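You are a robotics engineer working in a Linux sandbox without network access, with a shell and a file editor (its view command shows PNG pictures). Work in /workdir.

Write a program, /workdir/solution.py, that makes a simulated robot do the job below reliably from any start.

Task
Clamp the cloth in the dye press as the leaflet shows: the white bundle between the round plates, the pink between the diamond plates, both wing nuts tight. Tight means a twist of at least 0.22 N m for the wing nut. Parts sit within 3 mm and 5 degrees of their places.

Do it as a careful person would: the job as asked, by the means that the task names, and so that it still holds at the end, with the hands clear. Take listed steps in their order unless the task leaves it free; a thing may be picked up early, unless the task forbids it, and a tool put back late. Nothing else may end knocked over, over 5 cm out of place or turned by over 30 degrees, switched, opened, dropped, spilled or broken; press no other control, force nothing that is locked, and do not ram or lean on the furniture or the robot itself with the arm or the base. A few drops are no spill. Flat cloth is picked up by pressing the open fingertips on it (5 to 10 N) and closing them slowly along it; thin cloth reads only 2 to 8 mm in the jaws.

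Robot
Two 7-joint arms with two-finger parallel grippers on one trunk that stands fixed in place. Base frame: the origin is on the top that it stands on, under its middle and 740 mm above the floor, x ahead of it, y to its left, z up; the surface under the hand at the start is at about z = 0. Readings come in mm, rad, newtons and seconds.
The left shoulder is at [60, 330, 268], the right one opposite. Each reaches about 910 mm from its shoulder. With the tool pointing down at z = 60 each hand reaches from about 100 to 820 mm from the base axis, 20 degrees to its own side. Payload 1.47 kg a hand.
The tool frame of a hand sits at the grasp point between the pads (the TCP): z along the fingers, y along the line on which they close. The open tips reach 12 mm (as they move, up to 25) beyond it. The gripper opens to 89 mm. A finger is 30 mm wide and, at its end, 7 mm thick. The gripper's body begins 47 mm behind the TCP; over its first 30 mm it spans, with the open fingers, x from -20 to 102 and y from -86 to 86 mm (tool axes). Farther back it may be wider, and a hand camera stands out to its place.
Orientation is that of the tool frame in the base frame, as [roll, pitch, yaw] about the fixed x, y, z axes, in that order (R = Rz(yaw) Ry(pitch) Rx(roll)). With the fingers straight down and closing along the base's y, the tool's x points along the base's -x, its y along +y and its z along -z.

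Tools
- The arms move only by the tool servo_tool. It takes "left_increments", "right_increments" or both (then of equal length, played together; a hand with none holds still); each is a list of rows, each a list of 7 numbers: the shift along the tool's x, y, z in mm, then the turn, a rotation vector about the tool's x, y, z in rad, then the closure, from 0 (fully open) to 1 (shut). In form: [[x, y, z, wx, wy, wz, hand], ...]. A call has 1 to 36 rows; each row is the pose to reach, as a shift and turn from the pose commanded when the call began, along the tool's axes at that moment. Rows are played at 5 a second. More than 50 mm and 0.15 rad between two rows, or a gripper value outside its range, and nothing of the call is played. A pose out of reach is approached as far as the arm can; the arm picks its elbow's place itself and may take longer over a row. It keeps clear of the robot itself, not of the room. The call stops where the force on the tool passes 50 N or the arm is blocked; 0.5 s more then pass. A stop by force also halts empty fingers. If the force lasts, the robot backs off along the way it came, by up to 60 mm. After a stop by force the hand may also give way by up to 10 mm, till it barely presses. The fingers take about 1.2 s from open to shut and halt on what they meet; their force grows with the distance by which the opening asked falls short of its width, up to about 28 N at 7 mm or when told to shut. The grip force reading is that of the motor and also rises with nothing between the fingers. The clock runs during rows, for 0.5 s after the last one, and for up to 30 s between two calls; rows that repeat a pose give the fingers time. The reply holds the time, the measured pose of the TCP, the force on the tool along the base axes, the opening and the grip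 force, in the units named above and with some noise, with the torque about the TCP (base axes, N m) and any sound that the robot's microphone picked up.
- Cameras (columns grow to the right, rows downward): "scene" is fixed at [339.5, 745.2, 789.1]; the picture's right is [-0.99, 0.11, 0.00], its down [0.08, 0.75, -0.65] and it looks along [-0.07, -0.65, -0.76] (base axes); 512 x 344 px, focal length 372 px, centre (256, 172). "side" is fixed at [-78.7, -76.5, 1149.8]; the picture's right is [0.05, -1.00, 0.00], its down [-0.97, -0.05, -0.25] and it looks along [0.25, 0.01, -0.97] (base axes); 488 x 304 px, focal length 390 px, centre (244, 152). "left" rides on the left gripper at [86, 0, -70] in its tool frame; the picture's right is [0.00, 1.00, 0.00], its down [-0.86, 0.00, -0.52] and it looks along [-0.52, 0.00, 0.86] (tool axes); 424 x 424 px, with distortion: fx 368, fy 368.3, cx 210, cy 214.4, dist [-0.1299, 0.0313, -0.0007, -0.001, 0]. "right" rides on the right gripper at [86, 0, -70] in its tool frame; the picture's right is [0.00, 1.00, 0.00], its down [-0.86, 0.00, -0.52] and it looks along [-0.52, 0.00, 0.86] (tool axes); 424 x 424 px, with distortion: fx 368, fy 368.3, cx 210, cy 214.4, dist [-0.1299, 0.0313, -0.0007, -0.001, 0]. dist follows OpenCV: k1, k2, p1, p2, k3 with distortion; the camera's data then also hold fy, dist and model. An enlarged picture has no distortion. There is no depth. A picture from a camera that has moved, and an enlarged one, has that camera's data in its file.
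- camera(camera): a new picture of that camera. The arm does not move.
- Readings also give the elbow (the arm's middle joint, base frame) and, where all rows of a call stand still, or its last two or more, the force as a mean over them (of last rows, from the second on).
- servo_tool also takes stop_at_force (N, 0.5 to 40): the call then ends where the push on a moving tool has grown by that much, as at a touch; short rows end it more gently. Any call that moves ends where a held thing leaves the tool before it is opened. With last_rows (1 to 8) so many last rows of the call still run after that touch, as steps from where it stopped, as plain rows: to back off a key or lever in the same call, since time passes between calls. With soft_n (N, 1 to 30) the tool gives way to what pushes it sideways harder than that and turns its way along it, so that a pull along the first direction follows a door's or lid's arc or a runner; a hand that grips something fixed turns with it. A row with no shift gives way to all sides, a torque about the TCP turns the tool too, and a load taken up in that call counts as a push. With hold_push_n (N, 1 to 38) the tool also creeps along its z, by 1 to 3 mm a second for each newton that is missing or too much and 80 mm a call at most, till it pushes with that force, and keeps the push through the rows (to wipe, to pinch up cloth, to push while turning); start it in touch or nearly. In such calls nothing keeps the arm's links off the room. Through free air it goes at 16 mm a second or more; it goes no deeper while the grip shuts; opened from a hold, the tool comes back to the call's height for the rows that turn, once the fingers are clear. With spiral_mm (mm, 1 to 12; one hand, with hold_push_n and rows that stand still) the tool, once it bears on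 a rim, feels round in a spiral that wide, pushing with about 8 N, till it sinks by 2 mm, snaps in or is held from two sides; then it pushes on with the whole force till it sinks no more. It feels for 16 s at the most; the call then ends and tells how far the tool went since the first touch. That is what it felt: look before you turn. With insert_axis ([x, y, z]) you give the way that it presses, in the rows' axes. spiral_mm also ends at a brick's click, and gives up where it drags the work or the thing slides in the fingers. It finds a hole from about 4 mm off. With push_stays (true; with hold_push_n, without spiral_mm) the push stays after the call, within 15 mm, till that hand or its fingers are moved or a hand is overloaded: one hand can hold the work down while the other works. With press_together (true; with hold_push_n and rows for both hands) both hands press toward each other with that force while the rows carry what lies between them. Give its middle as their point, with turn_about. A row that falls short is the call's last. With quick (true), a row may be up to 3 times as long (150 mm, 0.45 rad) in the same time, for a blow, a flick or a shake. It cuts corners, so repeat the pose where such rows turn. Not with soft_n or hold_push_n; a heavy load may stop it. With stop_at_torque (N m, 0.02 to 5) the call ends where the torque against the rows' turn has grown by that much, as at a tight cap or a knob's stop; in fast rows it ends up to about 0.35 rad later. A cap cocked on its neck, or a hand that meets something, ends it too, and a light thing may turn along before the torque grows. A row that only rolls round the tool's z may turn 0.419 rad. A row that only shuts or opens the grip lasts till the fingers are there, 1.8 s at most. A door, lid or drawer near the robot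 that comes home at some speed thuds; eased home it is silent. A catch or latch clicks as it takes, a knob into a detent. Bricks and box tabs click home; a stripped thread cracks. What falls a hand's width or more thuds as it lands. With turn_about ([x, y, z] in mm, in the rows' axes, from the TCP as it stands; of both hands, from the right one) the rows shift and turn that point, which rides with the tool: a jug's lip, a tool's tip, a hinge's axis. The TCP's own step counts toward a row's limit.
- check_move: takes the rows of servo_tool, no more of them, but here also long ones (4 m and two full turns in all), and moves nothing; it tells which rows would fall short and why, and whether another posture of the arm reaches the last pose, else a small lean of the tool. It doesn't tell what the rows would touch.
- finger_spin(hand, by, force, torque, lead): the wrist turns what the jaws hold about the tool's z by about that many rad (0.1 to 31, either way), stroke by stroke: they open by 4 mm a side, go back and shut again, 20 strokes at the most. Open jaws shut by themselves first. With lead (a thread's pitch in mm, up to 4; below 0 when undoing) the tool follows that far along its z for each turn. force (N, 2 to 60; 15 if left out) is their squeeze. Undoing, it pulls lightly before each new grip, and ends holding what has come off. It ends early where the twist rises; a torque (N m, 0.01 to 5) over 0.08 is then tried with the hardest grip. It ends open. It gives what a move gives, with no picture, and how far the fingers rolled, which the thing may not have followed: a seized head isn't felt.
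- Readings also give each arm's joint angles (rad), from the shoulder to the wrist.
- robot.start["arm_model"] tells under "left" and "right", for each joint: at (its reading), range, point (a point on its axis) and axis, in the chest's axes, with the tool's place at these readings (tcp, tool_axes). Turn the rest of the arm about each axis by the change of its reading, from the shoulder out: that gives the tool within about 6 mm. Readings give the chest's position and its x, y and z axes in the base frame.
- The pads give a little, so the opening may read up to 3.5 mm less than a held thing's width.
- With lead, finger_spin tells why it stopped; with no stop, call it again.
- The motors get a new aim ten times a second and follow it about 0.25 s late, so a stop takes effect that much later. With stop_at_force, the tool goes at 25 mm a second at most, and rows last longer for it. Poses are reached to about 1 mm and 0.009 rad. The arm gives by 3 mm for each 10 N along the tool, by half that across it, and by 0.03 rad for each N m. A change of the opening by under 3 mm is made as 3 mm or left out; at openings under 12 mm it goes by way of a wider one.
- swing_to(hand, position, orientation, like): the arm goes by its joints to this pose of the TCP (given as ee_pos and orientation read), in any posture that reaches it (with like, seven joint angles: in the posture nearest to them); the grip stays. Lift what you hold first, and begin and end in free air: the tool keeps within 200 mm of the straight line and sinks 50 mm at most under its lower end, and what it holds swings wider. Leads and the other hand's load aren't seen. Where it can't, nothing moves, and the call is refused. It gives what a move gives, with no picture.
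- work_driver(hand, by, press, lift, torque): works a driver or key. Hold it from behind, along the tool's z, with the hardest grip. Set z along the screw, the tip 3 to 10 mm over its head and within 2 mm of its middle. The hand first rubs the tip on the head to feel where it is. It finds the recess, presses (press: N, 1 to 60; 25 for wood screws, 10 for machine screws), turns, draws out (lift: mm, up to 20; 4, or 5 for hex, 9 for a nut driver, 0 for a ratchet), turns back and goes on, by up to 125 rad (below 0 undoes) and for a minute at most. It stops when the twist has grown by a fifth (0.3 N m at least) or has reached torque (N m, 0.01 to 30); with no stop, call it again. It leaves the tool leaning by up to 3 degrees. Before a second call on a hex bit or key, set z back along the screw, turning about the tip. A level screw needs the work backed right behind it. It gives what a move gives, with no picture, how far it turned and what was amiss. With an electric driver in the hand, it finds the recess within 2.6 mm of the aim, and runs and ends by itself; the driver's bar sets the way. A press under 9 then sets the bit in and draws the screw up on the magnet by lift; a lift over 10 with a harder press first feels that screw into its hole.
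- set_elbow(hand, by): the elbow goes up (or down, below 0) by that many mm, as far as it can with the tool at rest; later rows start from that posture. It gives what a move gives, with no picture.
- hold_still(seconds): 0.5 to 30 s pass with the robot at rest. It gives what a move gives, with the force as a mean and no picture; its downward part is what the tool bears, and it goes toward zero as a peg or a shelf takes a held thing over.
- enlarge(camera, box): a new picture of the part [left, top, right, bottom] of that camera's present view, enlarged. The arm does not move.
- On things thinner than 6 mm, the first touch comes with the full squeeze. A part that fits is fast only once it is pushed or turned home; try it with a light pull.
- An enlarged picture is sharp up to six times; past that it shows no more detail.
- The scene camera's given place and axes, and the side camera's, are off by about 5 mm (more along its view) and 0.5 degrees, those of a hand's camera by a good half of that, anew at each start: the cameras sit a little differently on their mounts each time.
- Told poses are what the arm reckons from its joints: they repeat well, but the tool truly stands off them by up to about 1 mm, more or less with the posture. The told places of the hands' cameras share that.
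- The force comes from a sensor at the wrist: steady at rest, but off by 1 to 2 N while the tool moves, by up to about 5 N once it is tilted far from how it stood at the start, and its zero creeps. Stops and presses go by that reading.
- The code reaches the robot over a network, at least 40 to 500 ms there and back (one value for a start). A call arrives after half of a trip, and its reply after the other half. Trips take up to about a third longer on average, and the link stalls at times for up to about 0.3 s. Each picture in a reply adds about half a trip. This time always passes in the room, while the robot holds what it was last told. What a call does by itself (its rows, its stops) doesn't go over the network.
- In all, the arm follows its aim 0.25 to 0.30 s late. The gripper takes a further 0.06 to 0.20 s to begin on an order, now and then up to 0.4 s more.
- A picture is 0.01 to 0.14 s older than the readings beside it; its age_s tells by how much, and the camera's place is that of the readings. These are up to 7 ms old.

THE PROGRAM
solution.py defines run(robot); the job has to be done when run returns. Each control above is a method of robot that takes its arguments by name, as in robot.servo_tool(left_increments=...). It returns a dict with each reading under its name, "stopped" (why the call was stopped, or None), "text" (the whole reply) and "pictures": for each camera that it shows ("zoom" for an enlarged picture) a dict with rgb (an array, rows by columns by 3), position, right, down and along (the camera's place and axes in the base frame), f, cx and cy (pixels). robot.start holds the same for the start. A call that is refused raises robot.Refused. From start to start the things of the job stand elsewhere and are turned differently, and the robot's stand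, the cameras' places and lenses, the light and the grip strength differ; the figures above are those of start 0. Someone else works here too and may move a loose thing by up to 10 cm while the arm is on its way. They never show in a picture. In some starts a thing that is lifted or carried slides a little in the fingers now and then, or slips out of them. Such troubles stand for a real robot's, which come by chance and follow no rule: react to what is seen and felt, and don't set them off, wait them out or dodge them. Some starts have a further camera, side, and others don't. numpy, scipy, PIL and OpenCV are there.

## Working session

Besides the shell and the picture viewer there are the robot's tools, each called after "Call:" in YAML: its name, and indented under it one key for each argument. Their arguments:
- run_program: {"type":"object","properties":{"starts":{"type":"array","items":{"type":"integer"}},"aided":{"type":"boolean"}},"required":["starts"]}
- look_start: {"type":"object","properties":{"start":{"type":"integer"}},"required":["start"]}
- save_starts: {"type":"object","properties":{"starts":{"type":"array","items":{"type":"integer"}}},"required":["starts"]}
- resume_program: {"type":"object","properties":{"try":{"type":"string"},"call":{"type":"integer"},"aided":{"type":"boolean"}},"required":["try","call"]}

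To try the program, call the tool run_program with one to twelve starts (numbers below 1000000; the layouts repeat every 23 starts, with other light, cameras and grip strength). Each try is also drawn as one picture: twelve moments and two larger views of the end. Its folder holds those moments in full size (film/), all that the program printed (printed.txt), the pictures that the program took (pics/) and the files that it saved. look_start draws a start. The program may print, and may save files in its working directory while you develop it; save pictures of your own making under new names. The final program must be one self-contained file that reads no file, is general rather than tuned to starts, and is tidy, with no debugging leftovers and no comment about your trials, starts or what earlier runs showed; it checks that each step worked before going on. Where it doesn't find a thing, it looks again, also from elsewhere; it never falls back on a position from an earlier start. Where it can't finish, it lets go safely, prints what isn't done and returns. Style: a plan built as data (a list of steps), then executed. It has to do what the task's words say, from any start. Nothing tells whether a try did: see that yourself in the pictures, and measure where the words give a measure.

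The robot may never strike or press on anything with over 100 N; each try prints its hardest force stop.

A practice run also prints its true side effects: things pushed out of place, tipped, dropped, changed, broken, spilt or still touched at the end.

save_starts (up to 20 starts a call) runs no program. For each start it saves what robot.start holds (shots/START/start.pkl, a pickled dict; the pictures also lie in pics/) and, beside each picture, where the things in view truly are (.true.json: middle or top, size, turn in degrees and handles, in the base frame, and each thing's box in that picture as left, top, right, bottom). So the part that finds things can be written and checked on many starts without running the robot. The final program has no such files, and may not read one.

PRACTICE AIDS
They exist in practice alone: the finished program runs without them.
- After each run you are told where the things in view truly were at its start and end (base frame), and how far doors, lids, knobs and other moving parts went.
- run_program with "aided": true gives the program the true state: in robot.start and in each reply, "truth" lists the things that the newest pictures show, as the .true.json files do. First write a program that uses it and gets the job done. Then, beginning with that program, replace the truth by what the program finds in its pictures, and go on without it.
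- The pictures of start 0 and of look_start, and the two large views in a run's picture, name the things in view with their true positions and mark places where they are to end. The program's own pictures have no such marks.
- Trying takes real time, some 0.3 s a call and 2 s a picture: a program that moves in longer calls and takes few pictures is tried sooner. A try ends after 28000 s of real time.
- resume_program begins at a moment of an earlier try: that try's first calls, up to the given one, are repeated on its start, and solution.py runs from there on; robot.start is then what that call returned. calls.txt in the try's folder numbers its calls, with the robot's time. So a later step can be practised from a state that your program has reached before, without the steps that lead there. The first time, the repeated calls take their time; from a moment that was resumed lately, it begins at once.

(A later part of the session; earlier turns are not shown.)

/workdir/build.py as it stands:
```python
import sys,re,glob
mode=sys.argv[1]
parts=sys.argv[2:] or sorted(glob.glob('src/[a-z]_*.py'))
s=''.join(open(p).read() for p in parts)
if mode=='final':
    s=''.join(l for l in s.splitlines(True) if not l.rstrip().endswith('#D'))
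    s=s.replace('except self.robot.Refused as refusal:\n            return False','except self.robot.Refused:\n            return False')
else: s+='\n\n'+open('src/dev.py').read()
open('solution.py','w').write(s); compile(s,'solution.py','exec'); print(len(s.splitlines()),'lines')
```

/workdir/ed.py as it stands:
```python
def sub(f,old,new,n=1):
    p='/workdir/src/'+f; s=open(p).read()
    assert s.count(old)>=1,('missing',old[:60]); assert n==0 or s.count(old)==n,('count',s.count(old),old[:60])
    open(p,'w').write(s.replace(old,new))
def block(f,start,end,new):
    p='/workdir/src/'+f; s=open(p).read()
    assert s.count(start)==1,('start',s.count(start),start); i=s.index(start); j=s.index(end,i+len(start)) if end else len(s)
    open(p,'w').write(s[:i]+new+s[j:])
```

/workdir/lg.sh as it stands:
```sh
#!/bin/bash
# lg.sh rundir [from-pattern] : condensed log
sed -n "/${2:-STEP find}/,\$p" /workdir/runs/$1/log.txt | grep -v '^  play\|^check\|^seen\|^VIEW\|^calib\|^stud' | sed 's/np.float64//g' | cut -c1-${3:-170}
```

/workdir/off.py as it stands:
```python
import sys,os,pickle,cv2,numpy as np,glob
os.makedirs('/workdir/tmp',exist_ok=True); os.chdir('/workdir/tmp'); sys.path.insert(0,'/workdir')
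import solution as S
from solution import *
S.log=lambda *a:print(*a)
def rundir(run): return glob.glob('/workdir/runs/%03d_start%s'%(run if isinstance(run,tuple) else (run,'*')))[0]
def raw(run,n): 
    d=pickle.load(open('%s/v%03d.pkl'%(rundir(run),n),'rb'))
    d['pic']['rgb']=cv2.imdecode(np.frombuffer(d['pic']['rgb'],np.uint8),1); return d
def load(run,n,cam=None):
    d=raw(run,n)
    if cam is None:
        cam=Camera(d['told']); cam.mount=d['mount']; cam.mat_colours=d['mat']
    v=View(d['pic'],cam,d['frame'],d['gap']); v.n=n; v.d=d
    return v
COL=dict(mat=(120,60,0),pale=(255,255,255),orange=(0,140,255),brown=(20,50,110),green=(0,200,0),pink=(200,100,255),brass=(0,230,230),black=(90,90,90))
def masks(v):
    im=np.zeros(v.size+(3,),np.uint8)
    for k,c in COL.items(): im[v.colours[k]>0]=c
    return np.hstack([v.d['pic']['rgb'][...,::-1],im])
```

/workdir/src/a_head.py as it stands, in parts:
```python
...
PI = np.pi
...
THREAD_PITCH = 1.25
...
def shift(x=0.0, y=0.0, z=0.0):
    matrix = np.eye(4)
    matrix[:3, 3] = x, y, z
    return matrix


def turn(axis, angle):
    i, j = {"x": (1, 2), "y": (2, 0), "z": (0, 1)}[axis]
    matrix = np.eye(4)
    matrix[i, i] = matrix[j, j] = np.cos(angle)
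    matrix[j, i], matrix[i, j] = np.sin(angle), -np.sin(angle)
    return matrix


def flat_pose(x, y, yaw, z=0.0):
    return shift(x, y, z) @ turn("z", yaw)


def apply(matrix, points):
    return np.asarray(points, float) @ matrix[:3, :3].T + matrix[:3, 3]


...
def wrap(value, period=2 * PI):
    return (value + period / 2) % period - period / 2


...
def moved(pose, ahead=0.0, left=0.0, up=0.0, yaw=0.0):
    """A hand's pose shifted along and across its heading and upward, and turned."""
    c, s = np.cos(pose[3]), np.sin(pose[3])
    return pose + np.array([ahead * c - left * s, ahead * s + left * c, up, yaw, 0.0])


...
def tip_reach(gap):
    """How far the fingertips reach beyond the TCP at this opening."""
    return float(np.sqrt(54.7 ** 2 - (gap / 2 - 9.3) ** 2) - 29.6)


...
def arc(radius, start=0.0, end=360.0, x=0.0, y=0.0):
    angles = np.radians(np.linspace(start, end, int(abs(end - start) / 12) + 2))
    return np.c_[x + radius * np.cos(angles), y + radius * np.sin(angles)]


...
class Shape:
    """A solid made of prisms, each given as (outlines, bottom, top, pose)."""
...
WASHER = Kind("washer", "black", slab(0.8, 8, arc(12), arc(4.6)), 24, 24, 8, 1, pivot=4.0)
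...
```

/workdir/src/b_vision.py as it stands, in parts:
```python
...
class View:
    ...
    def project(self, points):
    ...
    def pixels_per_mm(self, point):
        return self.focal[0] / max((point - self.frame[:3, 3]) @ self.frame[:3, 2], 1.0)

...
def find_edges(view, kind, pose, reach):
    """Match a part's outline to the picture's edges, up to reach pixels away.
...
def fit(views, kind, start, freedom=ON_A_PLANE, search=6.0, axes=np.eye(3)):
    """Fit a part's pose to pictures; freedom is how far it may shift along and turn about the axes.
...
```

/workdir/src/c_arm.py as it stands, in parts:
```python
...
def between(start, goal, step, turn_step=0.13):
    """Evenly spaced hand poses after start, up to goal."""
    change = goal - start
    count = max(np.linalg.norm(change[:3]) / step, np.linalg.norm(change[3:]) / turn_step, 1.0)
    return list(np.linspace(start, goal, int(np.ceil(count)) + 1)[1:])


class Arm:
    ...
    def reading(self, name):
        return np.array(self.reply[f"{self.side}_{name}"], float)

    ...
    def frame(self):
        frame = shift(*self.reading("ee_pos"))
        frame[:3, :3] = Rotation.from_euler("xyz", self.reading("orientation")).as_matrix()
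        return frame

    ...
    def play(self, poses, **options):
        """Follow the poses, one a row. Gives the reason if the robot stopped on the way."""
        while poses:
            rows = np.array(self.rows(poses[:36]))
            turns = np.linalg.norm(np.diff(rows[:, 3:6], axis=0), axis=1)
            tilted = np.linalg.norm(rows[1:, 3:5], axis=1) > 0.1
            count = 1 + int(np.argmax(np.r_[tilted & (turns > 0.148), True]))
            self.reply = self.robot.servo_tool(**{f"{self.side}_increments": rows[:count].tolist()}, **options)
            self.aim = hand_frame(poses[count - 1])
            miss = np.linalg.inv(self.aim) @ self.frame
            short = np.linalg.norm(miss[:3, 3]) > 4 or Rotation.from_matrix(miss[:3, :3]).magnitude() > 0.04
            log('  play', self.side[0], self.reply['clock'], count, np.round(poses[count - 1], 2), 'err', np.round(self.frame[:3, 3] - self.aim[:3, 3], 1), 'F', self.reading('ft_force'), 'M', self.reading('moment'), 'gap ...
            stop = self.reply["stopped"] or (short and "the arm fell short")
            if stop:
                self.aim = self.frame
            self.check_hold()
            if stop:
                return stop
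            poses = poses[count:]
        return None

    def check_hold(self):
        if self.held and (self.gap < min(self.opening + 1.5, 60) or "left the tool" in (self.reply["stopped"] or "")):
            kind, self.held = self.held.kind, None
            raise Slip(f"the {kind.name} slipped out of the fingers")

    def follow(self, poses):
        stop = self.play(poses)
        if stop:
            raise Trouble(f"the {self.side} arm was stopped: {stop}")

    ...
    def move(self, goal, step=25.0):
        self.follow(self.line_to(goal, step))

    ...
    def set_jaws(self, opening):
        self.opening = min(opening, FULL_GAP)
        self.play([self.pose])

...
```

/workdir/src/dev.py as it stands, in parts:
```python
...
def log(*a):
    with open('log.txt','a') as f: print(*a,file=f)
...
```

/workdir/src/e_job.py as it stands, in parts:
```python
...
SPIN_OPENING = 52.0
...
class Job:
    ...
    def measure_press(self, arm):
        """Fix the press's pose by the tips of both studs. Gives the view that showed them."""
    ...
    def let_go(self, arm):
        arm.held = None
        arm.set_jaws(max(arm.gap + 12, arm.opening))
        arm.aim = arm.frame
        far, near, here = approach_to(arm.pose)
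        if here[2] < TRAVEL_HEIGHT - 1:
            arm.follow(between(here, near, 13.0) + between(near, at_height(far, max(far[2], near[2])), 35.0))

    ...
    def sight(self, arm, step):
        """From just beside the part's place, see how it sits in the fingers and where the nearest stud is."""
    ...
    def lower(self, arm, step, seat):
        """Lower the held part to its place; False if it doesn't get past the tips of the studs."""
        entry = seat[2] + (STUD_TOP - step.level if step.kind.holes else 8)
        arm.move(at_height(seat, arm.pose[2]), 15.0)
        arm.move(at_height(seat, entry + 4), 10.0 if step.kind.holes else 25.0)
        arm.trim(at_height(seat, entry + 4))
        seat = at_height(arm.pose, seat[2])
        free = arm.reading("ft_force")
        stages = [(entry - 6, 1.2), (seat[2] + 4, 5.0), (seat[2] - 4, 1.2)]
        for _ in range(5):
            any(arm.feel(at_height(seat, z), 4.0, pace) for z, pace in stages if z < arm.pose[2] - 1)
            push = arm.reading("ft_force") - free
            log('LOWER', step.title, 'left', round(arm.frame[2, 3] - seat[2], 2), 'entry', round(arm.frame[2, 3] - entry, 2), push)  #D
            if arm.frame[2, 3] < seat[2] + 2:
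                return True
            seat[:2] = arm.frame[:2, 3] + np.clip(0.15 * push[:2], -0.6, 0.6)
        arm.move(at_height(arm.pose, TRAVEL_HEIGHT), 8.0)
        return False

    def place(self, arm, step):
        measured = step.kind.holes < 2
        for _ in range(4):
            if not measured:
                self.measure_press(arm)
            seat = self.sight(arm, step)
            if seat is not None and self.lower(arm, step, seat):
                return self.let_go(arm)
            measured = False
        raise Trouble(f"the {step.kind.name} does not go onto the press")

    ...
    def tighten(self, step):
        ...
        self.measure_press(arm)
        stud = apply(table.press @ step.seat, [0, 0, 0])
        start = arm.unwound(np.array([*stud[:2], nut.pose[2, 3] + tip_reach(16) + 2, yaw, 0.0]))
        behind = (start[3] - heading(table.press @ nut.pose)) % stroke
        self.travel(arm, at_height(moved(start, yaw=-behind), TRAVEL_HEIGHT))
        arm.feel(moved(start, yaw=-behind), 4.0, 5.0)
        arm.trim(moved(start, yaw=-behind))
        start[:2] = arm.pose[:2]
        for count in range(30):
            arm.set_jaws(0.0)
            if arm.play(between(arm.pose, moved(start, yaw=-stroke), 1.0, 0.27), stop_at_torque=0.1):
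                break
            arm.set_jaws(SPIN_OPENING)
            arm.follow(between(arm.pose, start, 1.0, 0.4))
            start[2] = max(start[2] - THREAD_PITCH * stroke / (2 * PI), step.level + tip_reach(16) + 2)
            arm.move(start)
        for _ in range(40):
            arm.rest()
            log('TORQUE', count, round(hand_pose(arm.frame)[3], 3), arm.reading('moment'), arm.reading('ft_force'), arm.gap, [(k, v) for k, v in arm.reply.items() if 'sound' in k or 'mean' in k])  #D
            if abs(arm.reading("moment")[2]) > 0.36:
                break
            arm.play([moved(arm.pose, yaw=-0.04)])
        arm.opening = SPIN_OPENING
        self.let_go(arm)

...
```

View /workdir/my/s1.png

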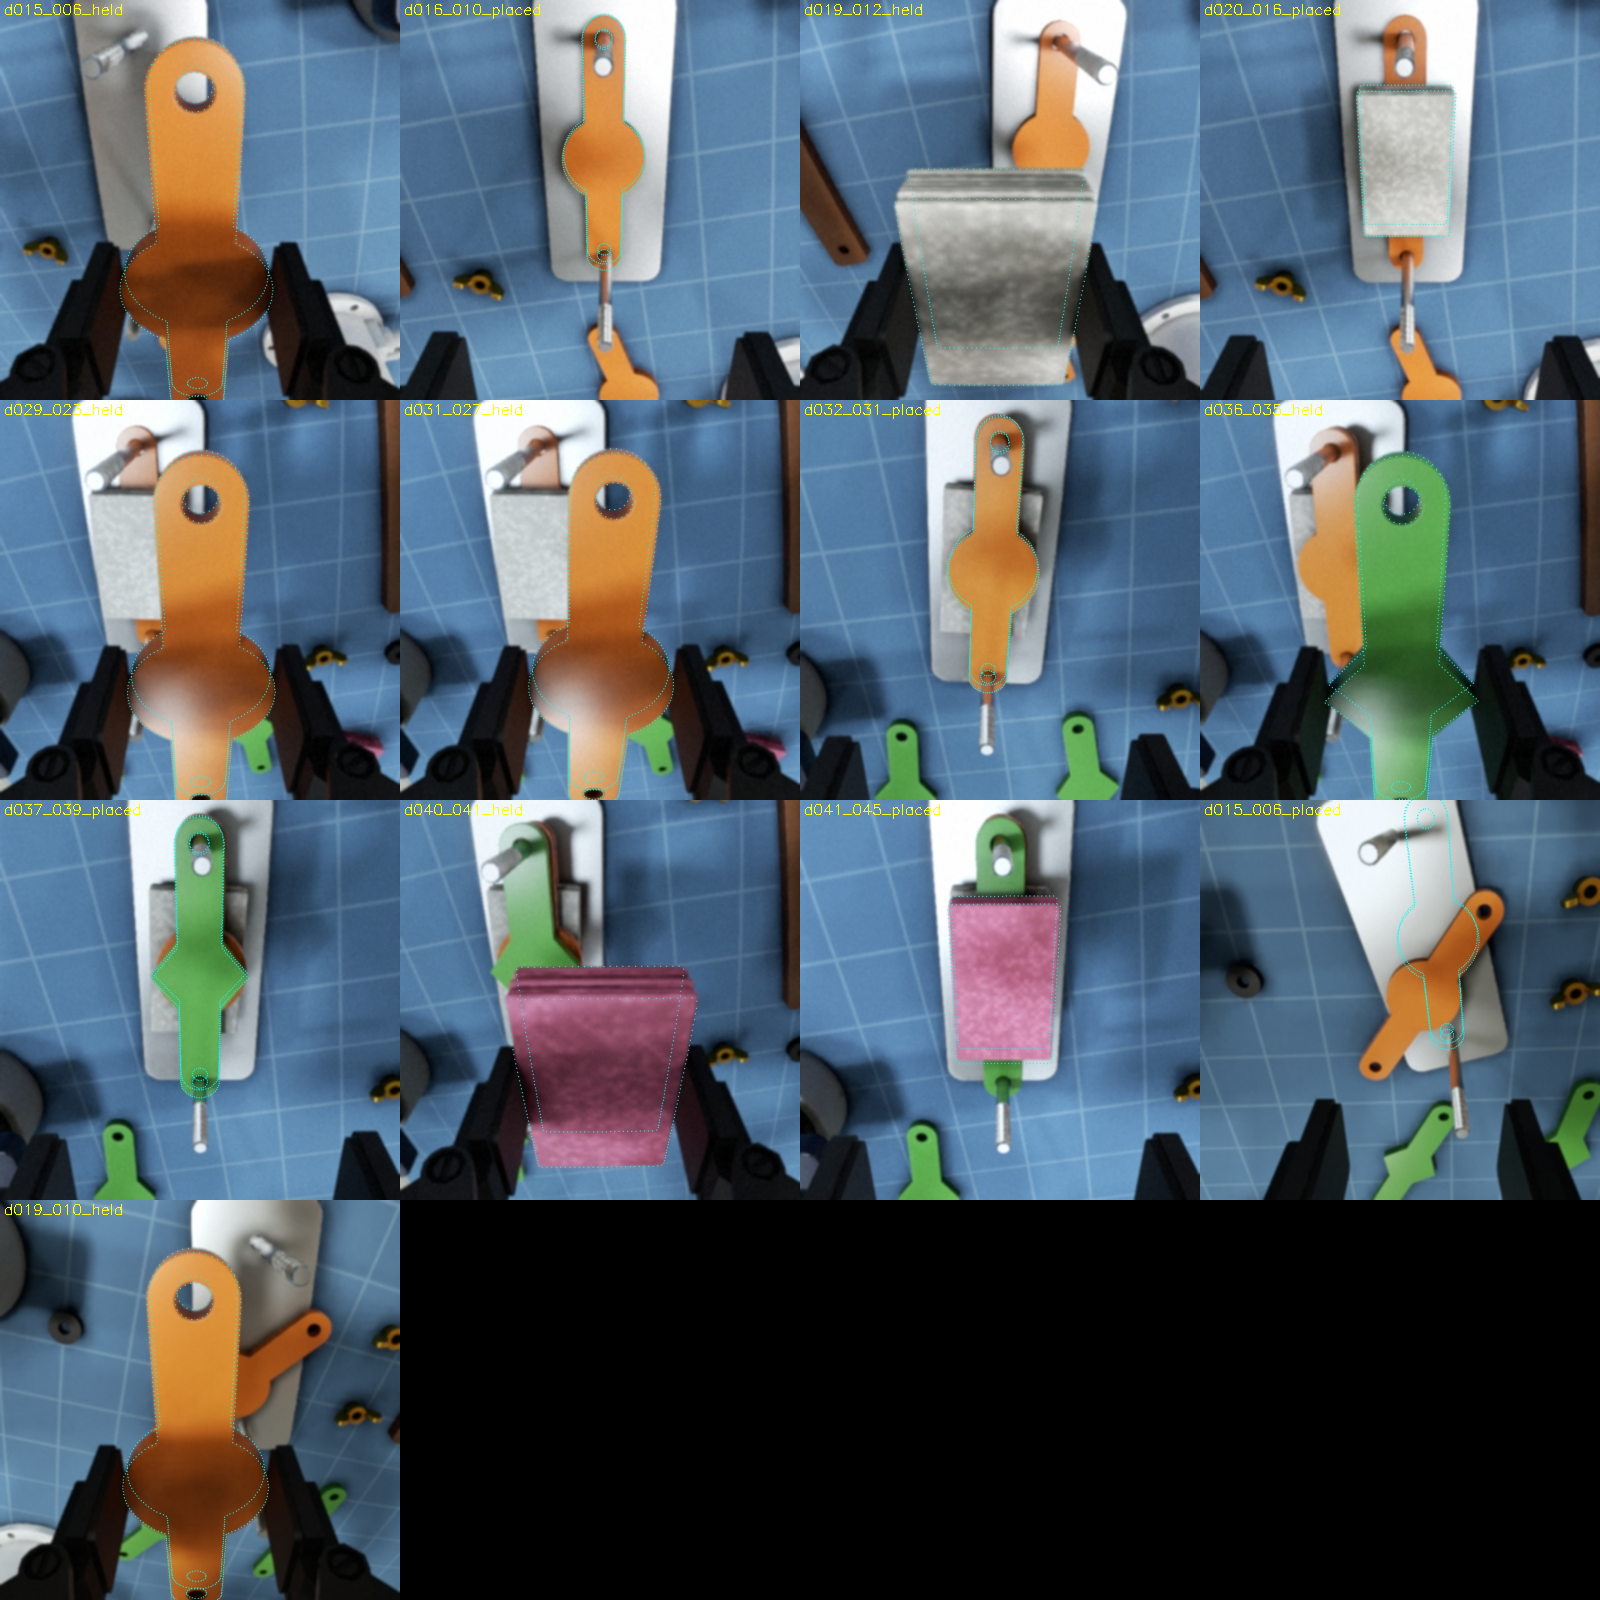

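```bash
cd /workdir
python3 - <<'EOF'
from ed import *
block('c_arm.py','            miss = np.linalg.inv(self.aim) @ self.frame\n','    def check_hold','''            log('  play', self.side[0], self.reply['clock'], count, np.round(poses[count - 1], 2), 'err', np.round(self.frame[:3, 3] - self.aim[:3, 3], 1), 'F', self.reading('ft_force'), 'M', self.reading('moment'), 'gap', self.gap, 'q7', self.reading('joint angles')[6], options or '', (self.reply['stopped'] or '')[:90])  #D
            stop = self.reply["stopped"]
            if not stop and not self.arrived():
                self.reply = self.robot.hold_still(seconds=1.0)
                stop = None if self.arrived() else "it fell short"
            if stop:
                self.aim = self.frame
            self.check_hold()
            if stop:
                return stop
            poses = poses[count:]
        return None

    def arrived(self):
        miss = np.linalg.inv(self.aim) @ self.frame
        return np.linalg.norm(miss[:3, 3]) < 4 and Rotation.from_matrix(miss[:3, :3]).magnitude() < 0.04

''')
sub('e_job.py','''        measured = step.kind.holes < 2
        for _ in range(4):
            if not measured:
                self.measure_press(arm)
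            seat = self.sight(arm, step)
            if seat is not None and self.lower(arm, step, seat):
                return self.let_go(arm)
            measured = False
''','''        for _ in range(4):
            seat = self.sight(arm, step)
            if seat is not None and self.lower(arm, step, seat):
                return self.let_go(arm)
            self.measure_press(arm)
''')
sub('e_job.py','''        for _ in range(5):
            any(''','''        for _ in range(2):
            any(''')
block('e_job.py','        for count in range(30):','        for _ in range(40):','''        for count in range(30):
            arm.set_jaws(0.0)
            arm.move(moved(arm.pose, up=-0.9))
            if arm.play(between(arm.pose, moved(start, up=-0.9, yaw=-stroke), 1.0, 0.27), stop_at_torque=0.1):
                break
            arm.set_jaws(SPIN_OPENING)
            arm.follow(between(arm.pose, moved(start, up=-0.9), 1.0, 0.4))
            start[2] = max(start[2] - THREAD_PITCH * stroke / (2 * PI), step.level + tip_reach(16) + 2)
            arm.move(start)
''')
EOF
python3 build.py dev
```

```text
1563 lines
```

Call:
run_program:
  starts: [14,20,4,9]

```text
start 14: the program ran to its end; ended at 186 s after 109 calls; force stops 0; side effects: dye press white is still touched; picture: runs/012_start14/film.png
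truly, at the start (base frame, mm): dye press base middle [223.0, 7.0, 59.0], turned -89.0 degrees; round plate middle [195.0, 230.0, 5.0], turned -107.0 degrees; white cloth bundle middle [296.0, 387.0, 9.0], turned -79.0 degrees; round plate middle [344.0, 223.0, 5.0], turned -72.0 degrees; diamond plate middle [111.0, -134.0, 5.0], turned -68.0 degrees; pink cloth bundle middle [194.0, -418.0, 9.0], turned 112.0 degrees; diamond plate middle [369.0, -207.0, 5.0], turned -87.0 degrees; clamp bar middle [396.0, 30.0, 6.0], turned -88.0 degrees; thick washer middle [51.0, 113.0, 4.0], turned 50.0 degrees; thick washer middle [117.0, -4.0, 4.0], turned -70.0 degrees; wing nut middle [302.0, -23.0, 10.0], turned -3.0 degrees; wing nut middle [332.0, -96.0, 10.0], turned -1.0 degrees; sealed dye tub middle [515.0, 380.0, 42.0], turned -101.0 degrees; leaflet middle [603.0, -14.0, 133.0], turned -91.0 degrees; sealed dye tub middle [515.0, -380.0, 42.0], turned -74.0 degrees; sealed dye tub middle [355.0, 550.0, 42.0], turned -110.0 degrees
truly, at the end (base frame, mm): dye press base middle [223.0, 7.0, 59.0], turned -89.0 degrees; round plate middle [195.0, 230.0, 5.0], turned -107.0 degrees; white cloth bundle middle [223.0, 5.0, 46.0], turned 90.0 degrees; round plate middle [223.0, 8.0, 16.0], turned -89.0 degrees; diamond plate middle [111.0, -134.0, 5.0], turned -68.0 degrees; pink cloth bundle middle [194.0, -418.0, 9.0], turned 112.0 degrees; diamond plate middle [369.0, -207.0, 5.0], turned -87.0 degrees; clamp bar middle [396.0, 30.0, 6.0], turned -88.0 degrees; thick washer middle [51.0, 113.0, 4.0], turned 50.0 degrees; thick washer middle [117.0, -4.0, 4.0], turned -70.0 degrees; wing nut middle [302.0, -23.0, 10.0], turned -3.0 degrees; wing nut middle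 [332.0, -96.0, 10.0], turned -1.0 degrees; sealed dye tub middle [355.0, -550.0, 42.0], turned -83.0 degrees; leaflet middle [603.0, -14.0, 133.0], turned -91.0 degrees
white bundle: the left arm was stopped: it fell short

start 20: the program ran to its end; ended at 571 s after 427 calls; force stops 0; side effects: dye press washer1 is still touched; picture: runs/012_start20/film.png
truly, at the start (base frame, mm): dye press base middle [189.0, 87.0, 59.0], turned -99.0 degrees; round plate middle [204.0, 304.0, 5.0], turned -80.0 degrees; white cloth bundle middle [304.0, 476.0, 9.0], turned 80.0 degrees; round plate middle [337.0, 296.0, 5.0], turned -98.0 degrees; diamond plate middle [89.0, -117.0, 5.0], turned -99.0 degrees; pink cloth bundle middle [344.0, -207.0, 9.0], turned -120.0 degrees; diamond plate middle [245.0, -127.0, 5.0], turned -85.0 degrees; clamp bar middle [374.0, 85.0, 6.0], turned -84.0 degrees; thick washer middle [388.0, -51.0, 4.0], turned -27.0 degrees; thick washer middle [446.0, 153.0, 4.0], turned -99.0 degrees; wing nut middle [298.0, 168.0, 10.0], turned -30.0 degrees; wing nut middle [315.0, -39.0, 10.0], turned 0.0 degrees; leaflet middle [587.0, 122.0, 133.0], turned -94.0 degrees; sealed dye tub middle [515.0, -280.0, 42.0], turned -74.0 degrees; sealed dye tub middle [515.0, 480.0, 42.0], turned -101.0 degrees
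truly, at the end (base frame, mm): dye press base middle [189.0, 87.0, 59.0], turned -99.0 degrees; round plate middle [189.0, 88.0, 42.0], turned -100.0 degrees; white cloth bundle middle [189.0, 86.0, 29.0], turned -99.0 degrees; round plate middle [189.0, 87.0, 15.0], turned 81.0 degrees; diamond plate middle [189.0, 87.0, 78.0], turned 80.0 degrees; pink cloth bundle middle [190.0, 88.0, 65.0], turned -100.0 degrees; diamond plate middle [189.0, 88.0, 51.0], turned -100.0 degrees; clamp bar middle [189.0, 87.0, 89.0], turned -99.0 degrees; thick washer middle [388.0, -51.0, 4.0], turned -27.0 degrees; thick washer middle [182.0, 92.0, 177.0], turned -90.0 degrees; wing nut middle [298.0, 168.0, 10.0], turned -30.0 degrees; wing nut middle [315.0, -39.0, 10.0], turned 0.0 degrees; sealed dye tub middle [355.0, -450.0, 42.0], turned -83.0 degrees; leaflet middle [587.0, 122.0, 133.0], turned -94.0 degrees
first washer: the washer does not go onto the press

start 4: the program ran to its end; ended at 173 s after 104 calls; force stops 0; side effects: dye press white is still touched; picture: runs/012_start4/film.png
truly, at the start (base frame, mm): dye press base middle [173.0, -23.0, 59.0], turned -146.0 degrees; round plate middle [204.0, 212.0, 5.0], turned -89.0 degrees; white cloth bundle middle [294.0, 321.0, 9.0], turned 178.0 degrees; round plate middle [354.0, 189.0, 5.0], turned -70.0 degrees; diamond plate middle [202.0, -237.0, 5.0], turned -104.0 degrees; pink cloth bundle middle [242.0, -395.0, 9.0], turned 134.0 degrees; diamond plate middle [307.0, -234.0, 5.0], turned -100.0 degrees; clamp bar middle [369.0, 6.0, 6.0], turned -92.0 degrees; thick washer middle [350.0, -119.0, 4.0], turned 74.0 degrees; thick washer middle [85.0, 130.0, 4.0],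 turned -155.0 degrees; wing nut middle [310.0, 14.0, 8.0], turned 158.0 degrees; wing nut middle [310.0, -72.0, 10.0], turned 3.0 degrees; leaflet middle [566.0, 51.0, 133.0], turned -104.0 degrees; sealed dye tub middle [515.0, 380.0, 42.0], turned -101.0 degrees; sealed dye tub middle [515.0, -380.0, 42.0], turned -74.0 degrees
truly, at the end (base frame, mm): dye press base middle [173.0, -23.0, 59.0], turned -146.0 degrees; round plate middle [173.0, -23.0, 16.0], turned -146.0 degrees; white cloth bundle middle [175.0, -21.0, 40.0], turned 34.0 degrees; round plate middle [354.0, 189.0, 5.0], turned -70.0 degrees; diamond plate middle [202.0, -237.0, 5.0], turned -104.0 degrees; pink cloth bundle middle [242.0, -395.0, 9.0], turned 134.0 degrees; diamond plate middle [307.0, -234.0, 5.0], turned -100.0 degrees; clamp bar middle [369.0, 6.0, 6.0], turned -92.0 degrees; thick washer middle [350.0, -119.0, 4.0], turned 74.0 degrees; thick washer middle [85.0, 130.0, 4.0], turned -155.0 degrees; wing nut middle [310.0, 14.0, 8.0], turned 158.0 degrees; wing nut middle [310.0, -72.0, 10.0], turned 3.0 degrees; sealed dye tub middle [355.0, -550.0, 42.0], turned -83.0 degrees; leaflet middle [566.0, 51.0, 133.0], turned -104.0 degrees
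white bundle: the left arm was stopped: it fell short

start 9: the program ran to its end; ended at 145 s after 85 calls; force stops 0; side effects: none; picture: runs/012_start9/film.png
truly, at the start (base frame, mm): dye press base middle [145.0, 10.0, 59.0], turned 114.0 degrees; round plate middle [173.0, 233.0, 5.0], turned -97.0 degrees; white cloth bundle middle [353.0, 421.0, 9.0], turned -74.0 degrees; round plate middle [408.0, 191.0, 5.0], turned -59.0 degrees; diamond plate middle [117.0, -191.0, 5.0], turned -98.0 degrees; pink cloth bundle middle [262.0, -448.0, 9.0], turned -89.0 degrees; diamond plate middle [232.0, -227.0, 5.0], turned -80.0 degrees; clamp bar middle [405.0, 3.0, 6.0], turned -75.0 degrees; thick washer middle [442.0, -193.0, 4.0], turned -97.0 degrees; thick washer middle [395.0, -134.0, 4.0], turned -97.0 degrees; wing nut middle [253.0, 83.0, 8.0], turned -95.0 degrees; wing nut middle [277.0, -58.0, 10.0], turned 28.0 degrees; leaflet middle [597.0, -95.0, 133.0], turned -87.0 degrees; sealed dye tub middle [515.0, -380.0, 42.0], turned -74.0 degrees; sealed dye tub middle [515.0, 380.0, 42.0], turned -101.0 degrees; sealed dye tub middle [355.0, -550.0, 42.0], turned -83.0 degrees
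truly, at the end (base frame, mm): dye press base middle [146.0, 10.0, 59.0], turned 114.0 degrees; round plate middle [173.0, 233.0, 5.0], turned -97.0 degrees; white cloth bundle middle [353.0, 421.0, 9.0], turned -74.0 degrees; round plate middle [146.0, 10.0, 16.0], turned -66.0 degrees; diamond plate middle [117.0, -191.0, 5.0], turned -98.0 degrees; pink cloth bundle middle [262.0, -448.0, 9.0], turned -89.0 degrees; diamond plate middle [232.0, -227.0, 5.0], turned -80.0 degrees; clamp bar middle [405.0, 3.0, 6.0], turned -75.0 degrees; thick washer middle [442.0, -193.0, 4.0], turned -97.0 degrees; thick washer middle [395.0, -134.0, 4.0], turned -97.0 degrees; wing nut middle [253.0, 83.0, 8.0], turned -95.0 degrees; wing nut middle [277.0, -58.0, 10.0], turned 28.0 degrees; sealed dye tub middle [355.0, 550.0, 42.0], turned -110.0 degrees; sealed dye tub middle [355.0, -550.0, 42.0], turned -83.0 degrees; wound wool ball middle [335.0, 970.0, 32.0], turned 60.0 degrees
white bundle: the right arm was stopped: it fell short
```

```bash
cd /workdir && for s in 14 4 9; do echo == $s; tail -7 runs/012_start$s/log.txt | cut -c1-190; done; ./lg.sh 012_start20 "STEP clamp" | head -24; python3 mont.py my/s1.png 4 400 $(ls runs/012_start20/d*held*.jpg | tail -5 | head -3) $(ls runs/012_start20/d*washer*.jpg | tail -1)
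```

```text
== 14
INHAND white bundle [-3.71 -0.05 30.21] change [-0.53 -0.07  1.89] [-0.     0.014 -0.   ] 0.98 [0.86 0.74]
stud [223.86 -61.58 118.  ] [-0.54  0.1   0.  ] 0.82
  play l 177.4 3 [223.3    2.09 168.     1.58  -0.02] err [-2.4 -0.2  2.8] F [0.6 0.3 0. ] M [-0.04  0.1  -0.01] gap 54.1 q7 -0.517  
  play l 179.4 5 [223.3    2.09  62.13   1.58  -0.02] err [-2.6 -0.6  2.8] F [0.7 0.1 0.1] M [-0.01  0.11  0.  ] gap 54.1 q7 -0.443  
  play l 181.7 1 [225.22   2.64  62.13   1.58  -0.02] err [-2.2 -1.   2.9] F [ 0.8  0.  -0.1] M [0.   0.12 0.  ] gap 54.1 q7 -0.449  
  play l 184.0 1 [225.54   3.03  62.13   1.58  -0.02] err [-2.6 -1.4  2.9] F [ 0.7  0.1 -0.1] M [-0.02  0.11  0.  ] gap 54.1 q7 -0.449  
TROUBLE the left arm was stopped: it fell short
== 4
calib 8 [ 1.16 -1.63  2.68  3.01 -3.28  0.63 21.43  0.71  0.49] 0.22291959812147866
VIEW 18 left 167.8
INHAND white bundle [-8.74 -0.15 26.87] change [-2.64 -0.16  0.8 ] [0.    0.029 0.007] 0.96 [0.81 0.69]
stud [115.97 -59.82 118.  ] [0.04 0.49 0.  ] 0.63
  play l 169.8 3 [164.63 -27.22 168.     0.6   -0.03] err [ 3.   0.4 -1.5] F [ 0.1  0.4 -0.7] M [-0.05  0.02  0.  ] gap 53.9 q7 -1.178  
  play l 171.5 5 [164.63 -27.22  58.64   0.6   -0.03] err [ 3.5  1.6 -1.8] F [ 0.2  0.4 -0.7] M [-0.05  0.02  0.01] gap 53.9 q7 -1.204  
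TROUBLE the left arm was stopped: it fell short
== 9
stud [118.43  72.12 118.  ] [0.05 0.   0.  ] 0.87
PRESS right 145.78 10.14 113.81 135.5
INPLACE first round plate [-0.29 -0.97  0.  ] 0.0 1.89
STEP white bundle 137.7 18 12:04:46
check right [ 200.   -680.    330.      3.14    0.  ] every row is in reach
  play r 143.3 20 [ 200.   -680.    330.      3.14    0.  ] err [-4.5 -1.2 -1.6] F [ 0.1  0.3 -0.2] M [-0.05  0.01 -0.01] gap 63.6 q7 -0.309  
TROUBLE the right arm was stopped: it fell short
STEP clamp bar 440.1 26 12:09:36
PICK left clamp bar [374.  86.   6.] Grip(yaw=(1.6714693026505372), tilt=0.0, ahead=-4.0, endwise=False)
recognise clamp bar [374.27  85.04   0.  ] [-0.13  0.13  0.  ] 95.5 0.97 0.98
gripped 31.9 27.7 [0.  0.  0.8]
INHAND clamp bar [-2.27  0.06 26.87] change [-0.05  0.03  0.77] [-0.     0.002 -0.002] 0.92 [0.97 0.49]
LOWER clamp bar left -1.46 entry -36.46 [-0.3  0.   0.9]
PRESS left 188.37 86.82 80.78 135.25
INPLACE clamp bar [-0.19 -0.71  0.  ] -0.2 1.83
STEP first washer 478.0 27 12:10:04
PICK left washer [446. 153.   4.] Grip(yaw=(2.356194490192345), tilt=0.0, ahead=0.0, endwise=False)
recognise washer [445.61 152.74   0.  ] [0.27 0.03 0.  ] 11.6 0.67 0.85
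gripped 23.6 28.1 [0.4 0.2 0.5]
INHAND washer [-0.36 -0.03 28.67] change [-1.46 -0.04  1.77] [-0.001 -0.027  0.051] 0.86 [0.78 0.6 ]
LOWER first washer left 21.43 entry -1.57 [-0.1  0.   0.3]
LOWER first washer left 21.33 entry -1.67 [0.  0.3 0.1]
PRESS left 188.62 87.39 80.61 136.02
INHAND washer [-0.31  0.01 28.56] change [ 0.05  0.04 -0.11] [-0.    -0.003 -0.042] 0.86 [0.8  0.61]
LOWER first washer left 20.94 entry -2.06 [0.1 0.1 0.1]
LOWER first washer left 20.94 entry -2.06 [0.2 0.  0.1]
PRESS left 188.69 87.37 80.72 136.01
INHAND washer [-0.44 -0.02 28.7 ] change [-0.13 -0.03  0.14] [-0.    -0.007  0.084] 0.86 [0.81 0.55]
LOWER first washer left 21.4 entry -1.6 [-0.1  0.1  0.7]
LOWER first washer left 21.4 entry -1.6 [ 0.1 -0.1  0.5]
PRESS left 188.52 87.32 80.7 136.11
```

View /workdir/my/s1.png

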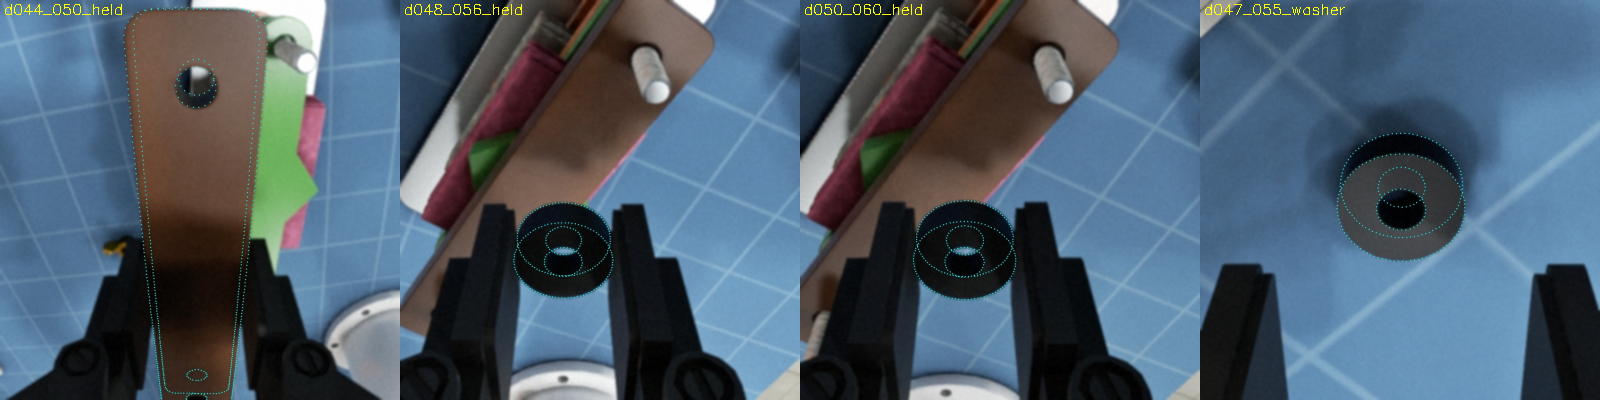

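```bash
cd /workdir && python3 -c "
import pickle,numpy as np
for s in (14,4,9,20,12):
    d=pickle.load(open(f'shots/{s}/start.pkl','rb'))
    print(s,[ (d[a+'_ee_pos'], d[a+'_orientation']) for a in ('left','right')])
"; grep 'play r' runs/012_start9/log.txt | cut -c1-84 | awk 'NR<9 || NR%3==0'; echo;  grep 'play l' runs/012_start14/log.txt | cut -c1-84 | head -14; sed -n '/INHAND washer/,$p' runs/012_start20/log.txt | head -9 | cut -c1-300
```

```text
14 [([409.1, 216.2, 305.0], [3.141, 0.0, 3.141]), ([357.4, -162.0, 354.2], [-3.141, 0.0, 3.138])]
4 [([368.2, 132.4, 324.9], [3.142, 0.0, -3.141]), ([371.0, -124.2, 336.8], [-3.142, 0.0, 3.141])]
9 [([431.4, 169.3, 273.5], [-3.142, 0.0, -3.142]), ([417.6, -199.5, 268.9], [3.141, 0.001, 3.142])]
20 [([349.2, 303.6, 376.5], [-3.142, 0.0, 3.141]), ([388.4, -49.4, 339.7], [-3.141, 0.0, 3.141])]
12 [([362.2, 150.0, 351.5], [-3.14, -0.002, -3.14]), ([342.0, -190.5, 368.2], [-3.14, 0.0, -3.141])]
  play r 3.9 12 [ 330.   -440.    400.      5.48    0.  ] err [0.8 0.8 0. ] F [0. 0.
  play r 52.5 1 [ 330.   -440.    400.      5.48    0.  ] err [-0.4  0.6  0. ] F [0.
  play r 60.8 21 [ 400.   -520.    400.      3.14    0.  ] err [-0.5  0.   0. ] F [0
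  play r 67.0 10 [ 420.   -150.    400.      3.14    0.  ] err [0.2 0.4 0.1] F [0.1 
  play r 73.0 10 [ 240.   -110.    200.      3.14    0.  ] err [ 0.2  0.6 -0.7] F [0
  play r 82.4 31 [ 270.   -150.    400.      6.28    0.  ] err [0.6 0.4 0.2] F [0.1 
  play r 88.7 8 [194.49  10.46 200.     6.28   0.  ] err [ 0.6 -0.2 -0.6] F [0.1 0.3
  play r 93.4 8 [406.26 194.92 168.     5.26  -0.  ] err [1.2 1.2 0. ] F [0.3 0.2 0.
  play r 97.8 4 [406.62 193.91  62.19   5.26  -0.  ] err [ 0.6  0.5 -0.6] F [0.2 0. 
  play r 104.5 1 [406.67 193.86  24.19   5.26  -0.  ] err [ 0.5 -0.2  0.1] F [-0.1  
  play r 113.9 3 [144.52  13.24 168.     5.13   0.  ] err [ 0.3 -0.5 -0.1] F [ 0.2  
  play r 119.7 1 [144.22  12.6  146.66   5.13   0.  ] err [ 0.1  0.1 -0.6] F [ 0.1  
  play r 129.2 20 [144.48  13.03  39.66   5.13   0.  ] err [ 0.8 -0.  -0.1] F [ 0.  
  play r 134.7 6 [145.47  13.14 168.     5.13   0.  ] err [-1.2 -0.7  0.8] F [-0.2 -

  play l 3.3 12 [330.  440.  400.    0.8   0. ] err [-0.1  0.3  0. ] F [0.2 0.  0.1]
  play l 8.3 1 [330.  440.  400.    0.8   0. ] err [-0.1  0.3 -0.1] F [ 0.1 -0.1  0.
  play l 16.9 21 [400.   520.   400.     3.14   0.  ] err [-0.2  0.2  0. ] F [0.1 0.
  play l 23.3 10 [420.   150.   400.     3.14   0.  ] err [-0.4 -0.4  0.3] F [ 0.  -
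  play l 29.8 10 [240.   110.   200.     3.14   0.  ] err [0.1 0.1 0.3] F [ 0.1 -0.2
  play l 40.1 31 [270. 150. 400.   0.   0.] err [-0.1 -0.1  0.5] F [-0.3 -0.4  0.3] 
  play l 50.1 27 [200.   680.   330.     3.14   0.  ] err [-0.2  0.5  0.6] F [ 0.1 -
  play l 154.1 15 [298.87 393.94 168.     4.89  -0.  ] err [-1.5 -0.7  1.6] F [0.2 0
  play l 157.6 3 [295.12 390.09  64.16   4.9   -0.  ] err [-1.6 -1.3  1.7] F [0.1 0.
  play l 160.4 1 [295.07 389.88  52.16   4.9   -0.  ] err [-1.5 -1.1  1.6] F [0.6 0.
  play l 162.4 6 [295.07 389.88  26.16   4.9   -0.  ] err [-0.7 -0.8  1.9] F [0.5 0.
  play l 164.1 1 [295.07 389.88  26.16   4.9   -0.  ] err [-0.8 -0.8  2.1] F [0.9 0.
  play l 167.6 7 [295.07 389.88 168.     4.9   -0.  ] err [-1.8 -0.1  2. ] F [ 0.4  
  play l 174.1 27 [259.91   3.11 168.     1.58  -0.01] err [-2.7 -0.7  2.7] F [0.6 0
INHAND washer [-0.36 -0.03 28.67] change [-1.46 -0.04  1.77] [-0.001 -0.027  0.051] 0.86 [0.78 0.6 ]
stud [177.32  20.29 118.  ] [-0.15  0.59  0.  ] 0.81
  play l 500.1 3 [177.04  20.71 168.     2.05   0.03] err [-0.6 -0.   0.4] F [ 0.4  0.4 -0.1] M [-0.05  0.05  0.  ] gap 23.6 q7 0.178  
  play l 501.2 2 [177.04  20.71 150.67   2.05   0.03] err [-0.6 -0.2  0.7] F [0.3 0.5 0.1] M [-0.07  0.05 -0.01] gap 23.6 q7 0.176  
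  play l 503.2 1 [177.55  20.95 150.67   2.04   0.03] err [-1.2 -0.6  0.9] F [0.4 0.4 0.1] M [-0.05  0.05  0.  ] gap 23.6 q7 0.176  
  play l 505.2 1 [178.14  21.2  150.67   2.04   0.03] err [-0.5  0.2  0.5] F [ 0.5  0.3 -0.2] M [-0.03  0.07  0.  ] gap 23.6 q7 0.164  
  play l 507.3 1 [177.69  20.72 150.67   2.04   0.03] err [-0.5 -0.2  0.7] F [ 0.4  0.3 -0.2] M [-0.03  0.06  0.01] gap 23.6 q7 0.166  
  play l 509.6 9 [177.69  20.72 140.67   2.04   0.03] err [-0.5 -0.5  4.4] F [0.3 0.3 0.1] M [-0.03  0.04  0.01] gap 23.6 q7 0.164 {'stop_at_force': 4.0} stopped in row 9 (left hand): the force on the tool changed by as much as was asked; the c
LOWER first washer left 21.43 entry -1.57 [-0.1  0.   0.3]
```

```bash
cd /workdir && cat > tmp/a.py <<'EOF'
import sys; sys.path.insert(0,'/workdir')
from off import *
import dataclasses
v=load((12,20),47); h=load((12,20),48)
for r,lo,hi in ((12,0,8),(11.8,0,8),(11.9,.2,7.8),(11.8,.2,7.8),(12,.4,7.6),(11.7,0,8)):
    k=dataclasses.replace(WASHER,shape=Shape(.8,((arc(r),arc(4.6)),lo,hi,np.eye(4))))
    p,s=fit([v],k,flat_pose(445.6,152.7,0),search=2); pts,n,f,st=find_edges(v,k,p,4); e=((f-v.project(apply(p,pts)))*n).sum(1); out=np.hypot(*pts[:,:2].T)>8
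    ang=np.degrees(np.arctan2(n[:,1],n[:,0]))
    g=h.carrier@shift(1.1,0,26.9)@turn('y',PI)
    q,s2=fit([h],k,g,(4,2,4,0,.05,0),3,h.carrier[:3,:3]); q=np.linalg.inv(h.carrier)@q
    print(r,lo,hi,np.round(p[:2,3],2),round(s,2),[round(float(np.median(e[out&(abs(wrap(ang-a,360))<25)])),1) for a in (0,90,180,270)],'| hand',np.round(q[:3,3],2),round(q[0,2],3),round(s2,2), round(v.pixels_per_mm(p[:3,3]),1))
cv2.imwrite('/workdir/my/s2.png',np.hstack([cv2.resize(np.clip(x.d['pic']['rgb'][a:a+170,b:b+170,::-1]*2.,0,255).astype(np.uint8),None,fx=4,fy=4,interpolation=cv2.INTER_CUBIC) for x,a,b in ((v,125,130),(h,180,90))]))
EOF
python3 tmp/a.py; grep -A8 'recognise washer' runs/012_start20/log.txt | cut -c1-100
```

```text
12 0 8 [445.62 152.75] 0.68 [-0.3, -0.2, -0.3, -0.5] | hand [-0.41 -0.02 28.73] 0.032 0.84 5.4
11.8 0 8 [445.5  152.82] 0.7 [0.4, 0.1, 0.8, 1.0] | hand [ 0.78 -0.02 27.45] 0.028 0.86 5.4
11.9 0.2 7.8 [445.48 152.88] 0.66 [0.1, -0.0, 0.2, 1.0] | hand [ 1.41  0.01 26.76] 0.015 0.86 5.4
11.8 0.2 7.8 [445.4  152.95] 0.59 [0.2, 0.0, 0.8, 2.6] | hand [ 2.07  0.05 26.06] 0.013 0.85 5.4
12 0.4 7.6 [445.46 152.91] 0.63 [-0.1, 0.1, -0.1, 1.3] | hand [ 2.14  0.1  25.97] 0.003 0.87 5.4
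11.7 0 8 [445.41 152.87] 0.55 [0.8, 0.0, 1.3, 2.0] | hand [ 1.31 -0.03 26.86] 0.028 0.84 5.4
recognise washer [445.61 152.74   0.  ] [0.27 0.03 0.  ] 11.6 0.67 0.85
  play l 487.9 1 [445.61 152.74  52.73   2.36  -0.  ] err [-0.9  0.7  0.6] F [0.3 0.3 0.2] M [-0.03 
  play l 489.7 6 [445.61 152.74  26.73   2.36  -0.  ] err [-0.6  1.   0.2] F [0.4 0.2 0.3] M [-0.02 
  play l 491.2 1 [445.61 152.74  26.73   2.36  -0.  ] err [-0.6  1.1  0.2] F [0.3 0.2 0.5] M [-0.02 
gripped 23.6 28.1 [0.4 0.2 0.5]
  play l 494.6 7 [445.61 152.74 168.     2.36  -0.  ] err [-1.   0.8  1.2] F [ 0.6  0.3 -0.1] M [-0.
check left [187.42  58.39 168.     1.99   0.  ] every row is in reach
  play l 497.2 8 [187.42  58.39 168.     1.99   0.  ] err [-1.3  0.5  0.9] F [0.6 0.4 0.2] M [-0.06 
VIEW 48 left 498.4
```

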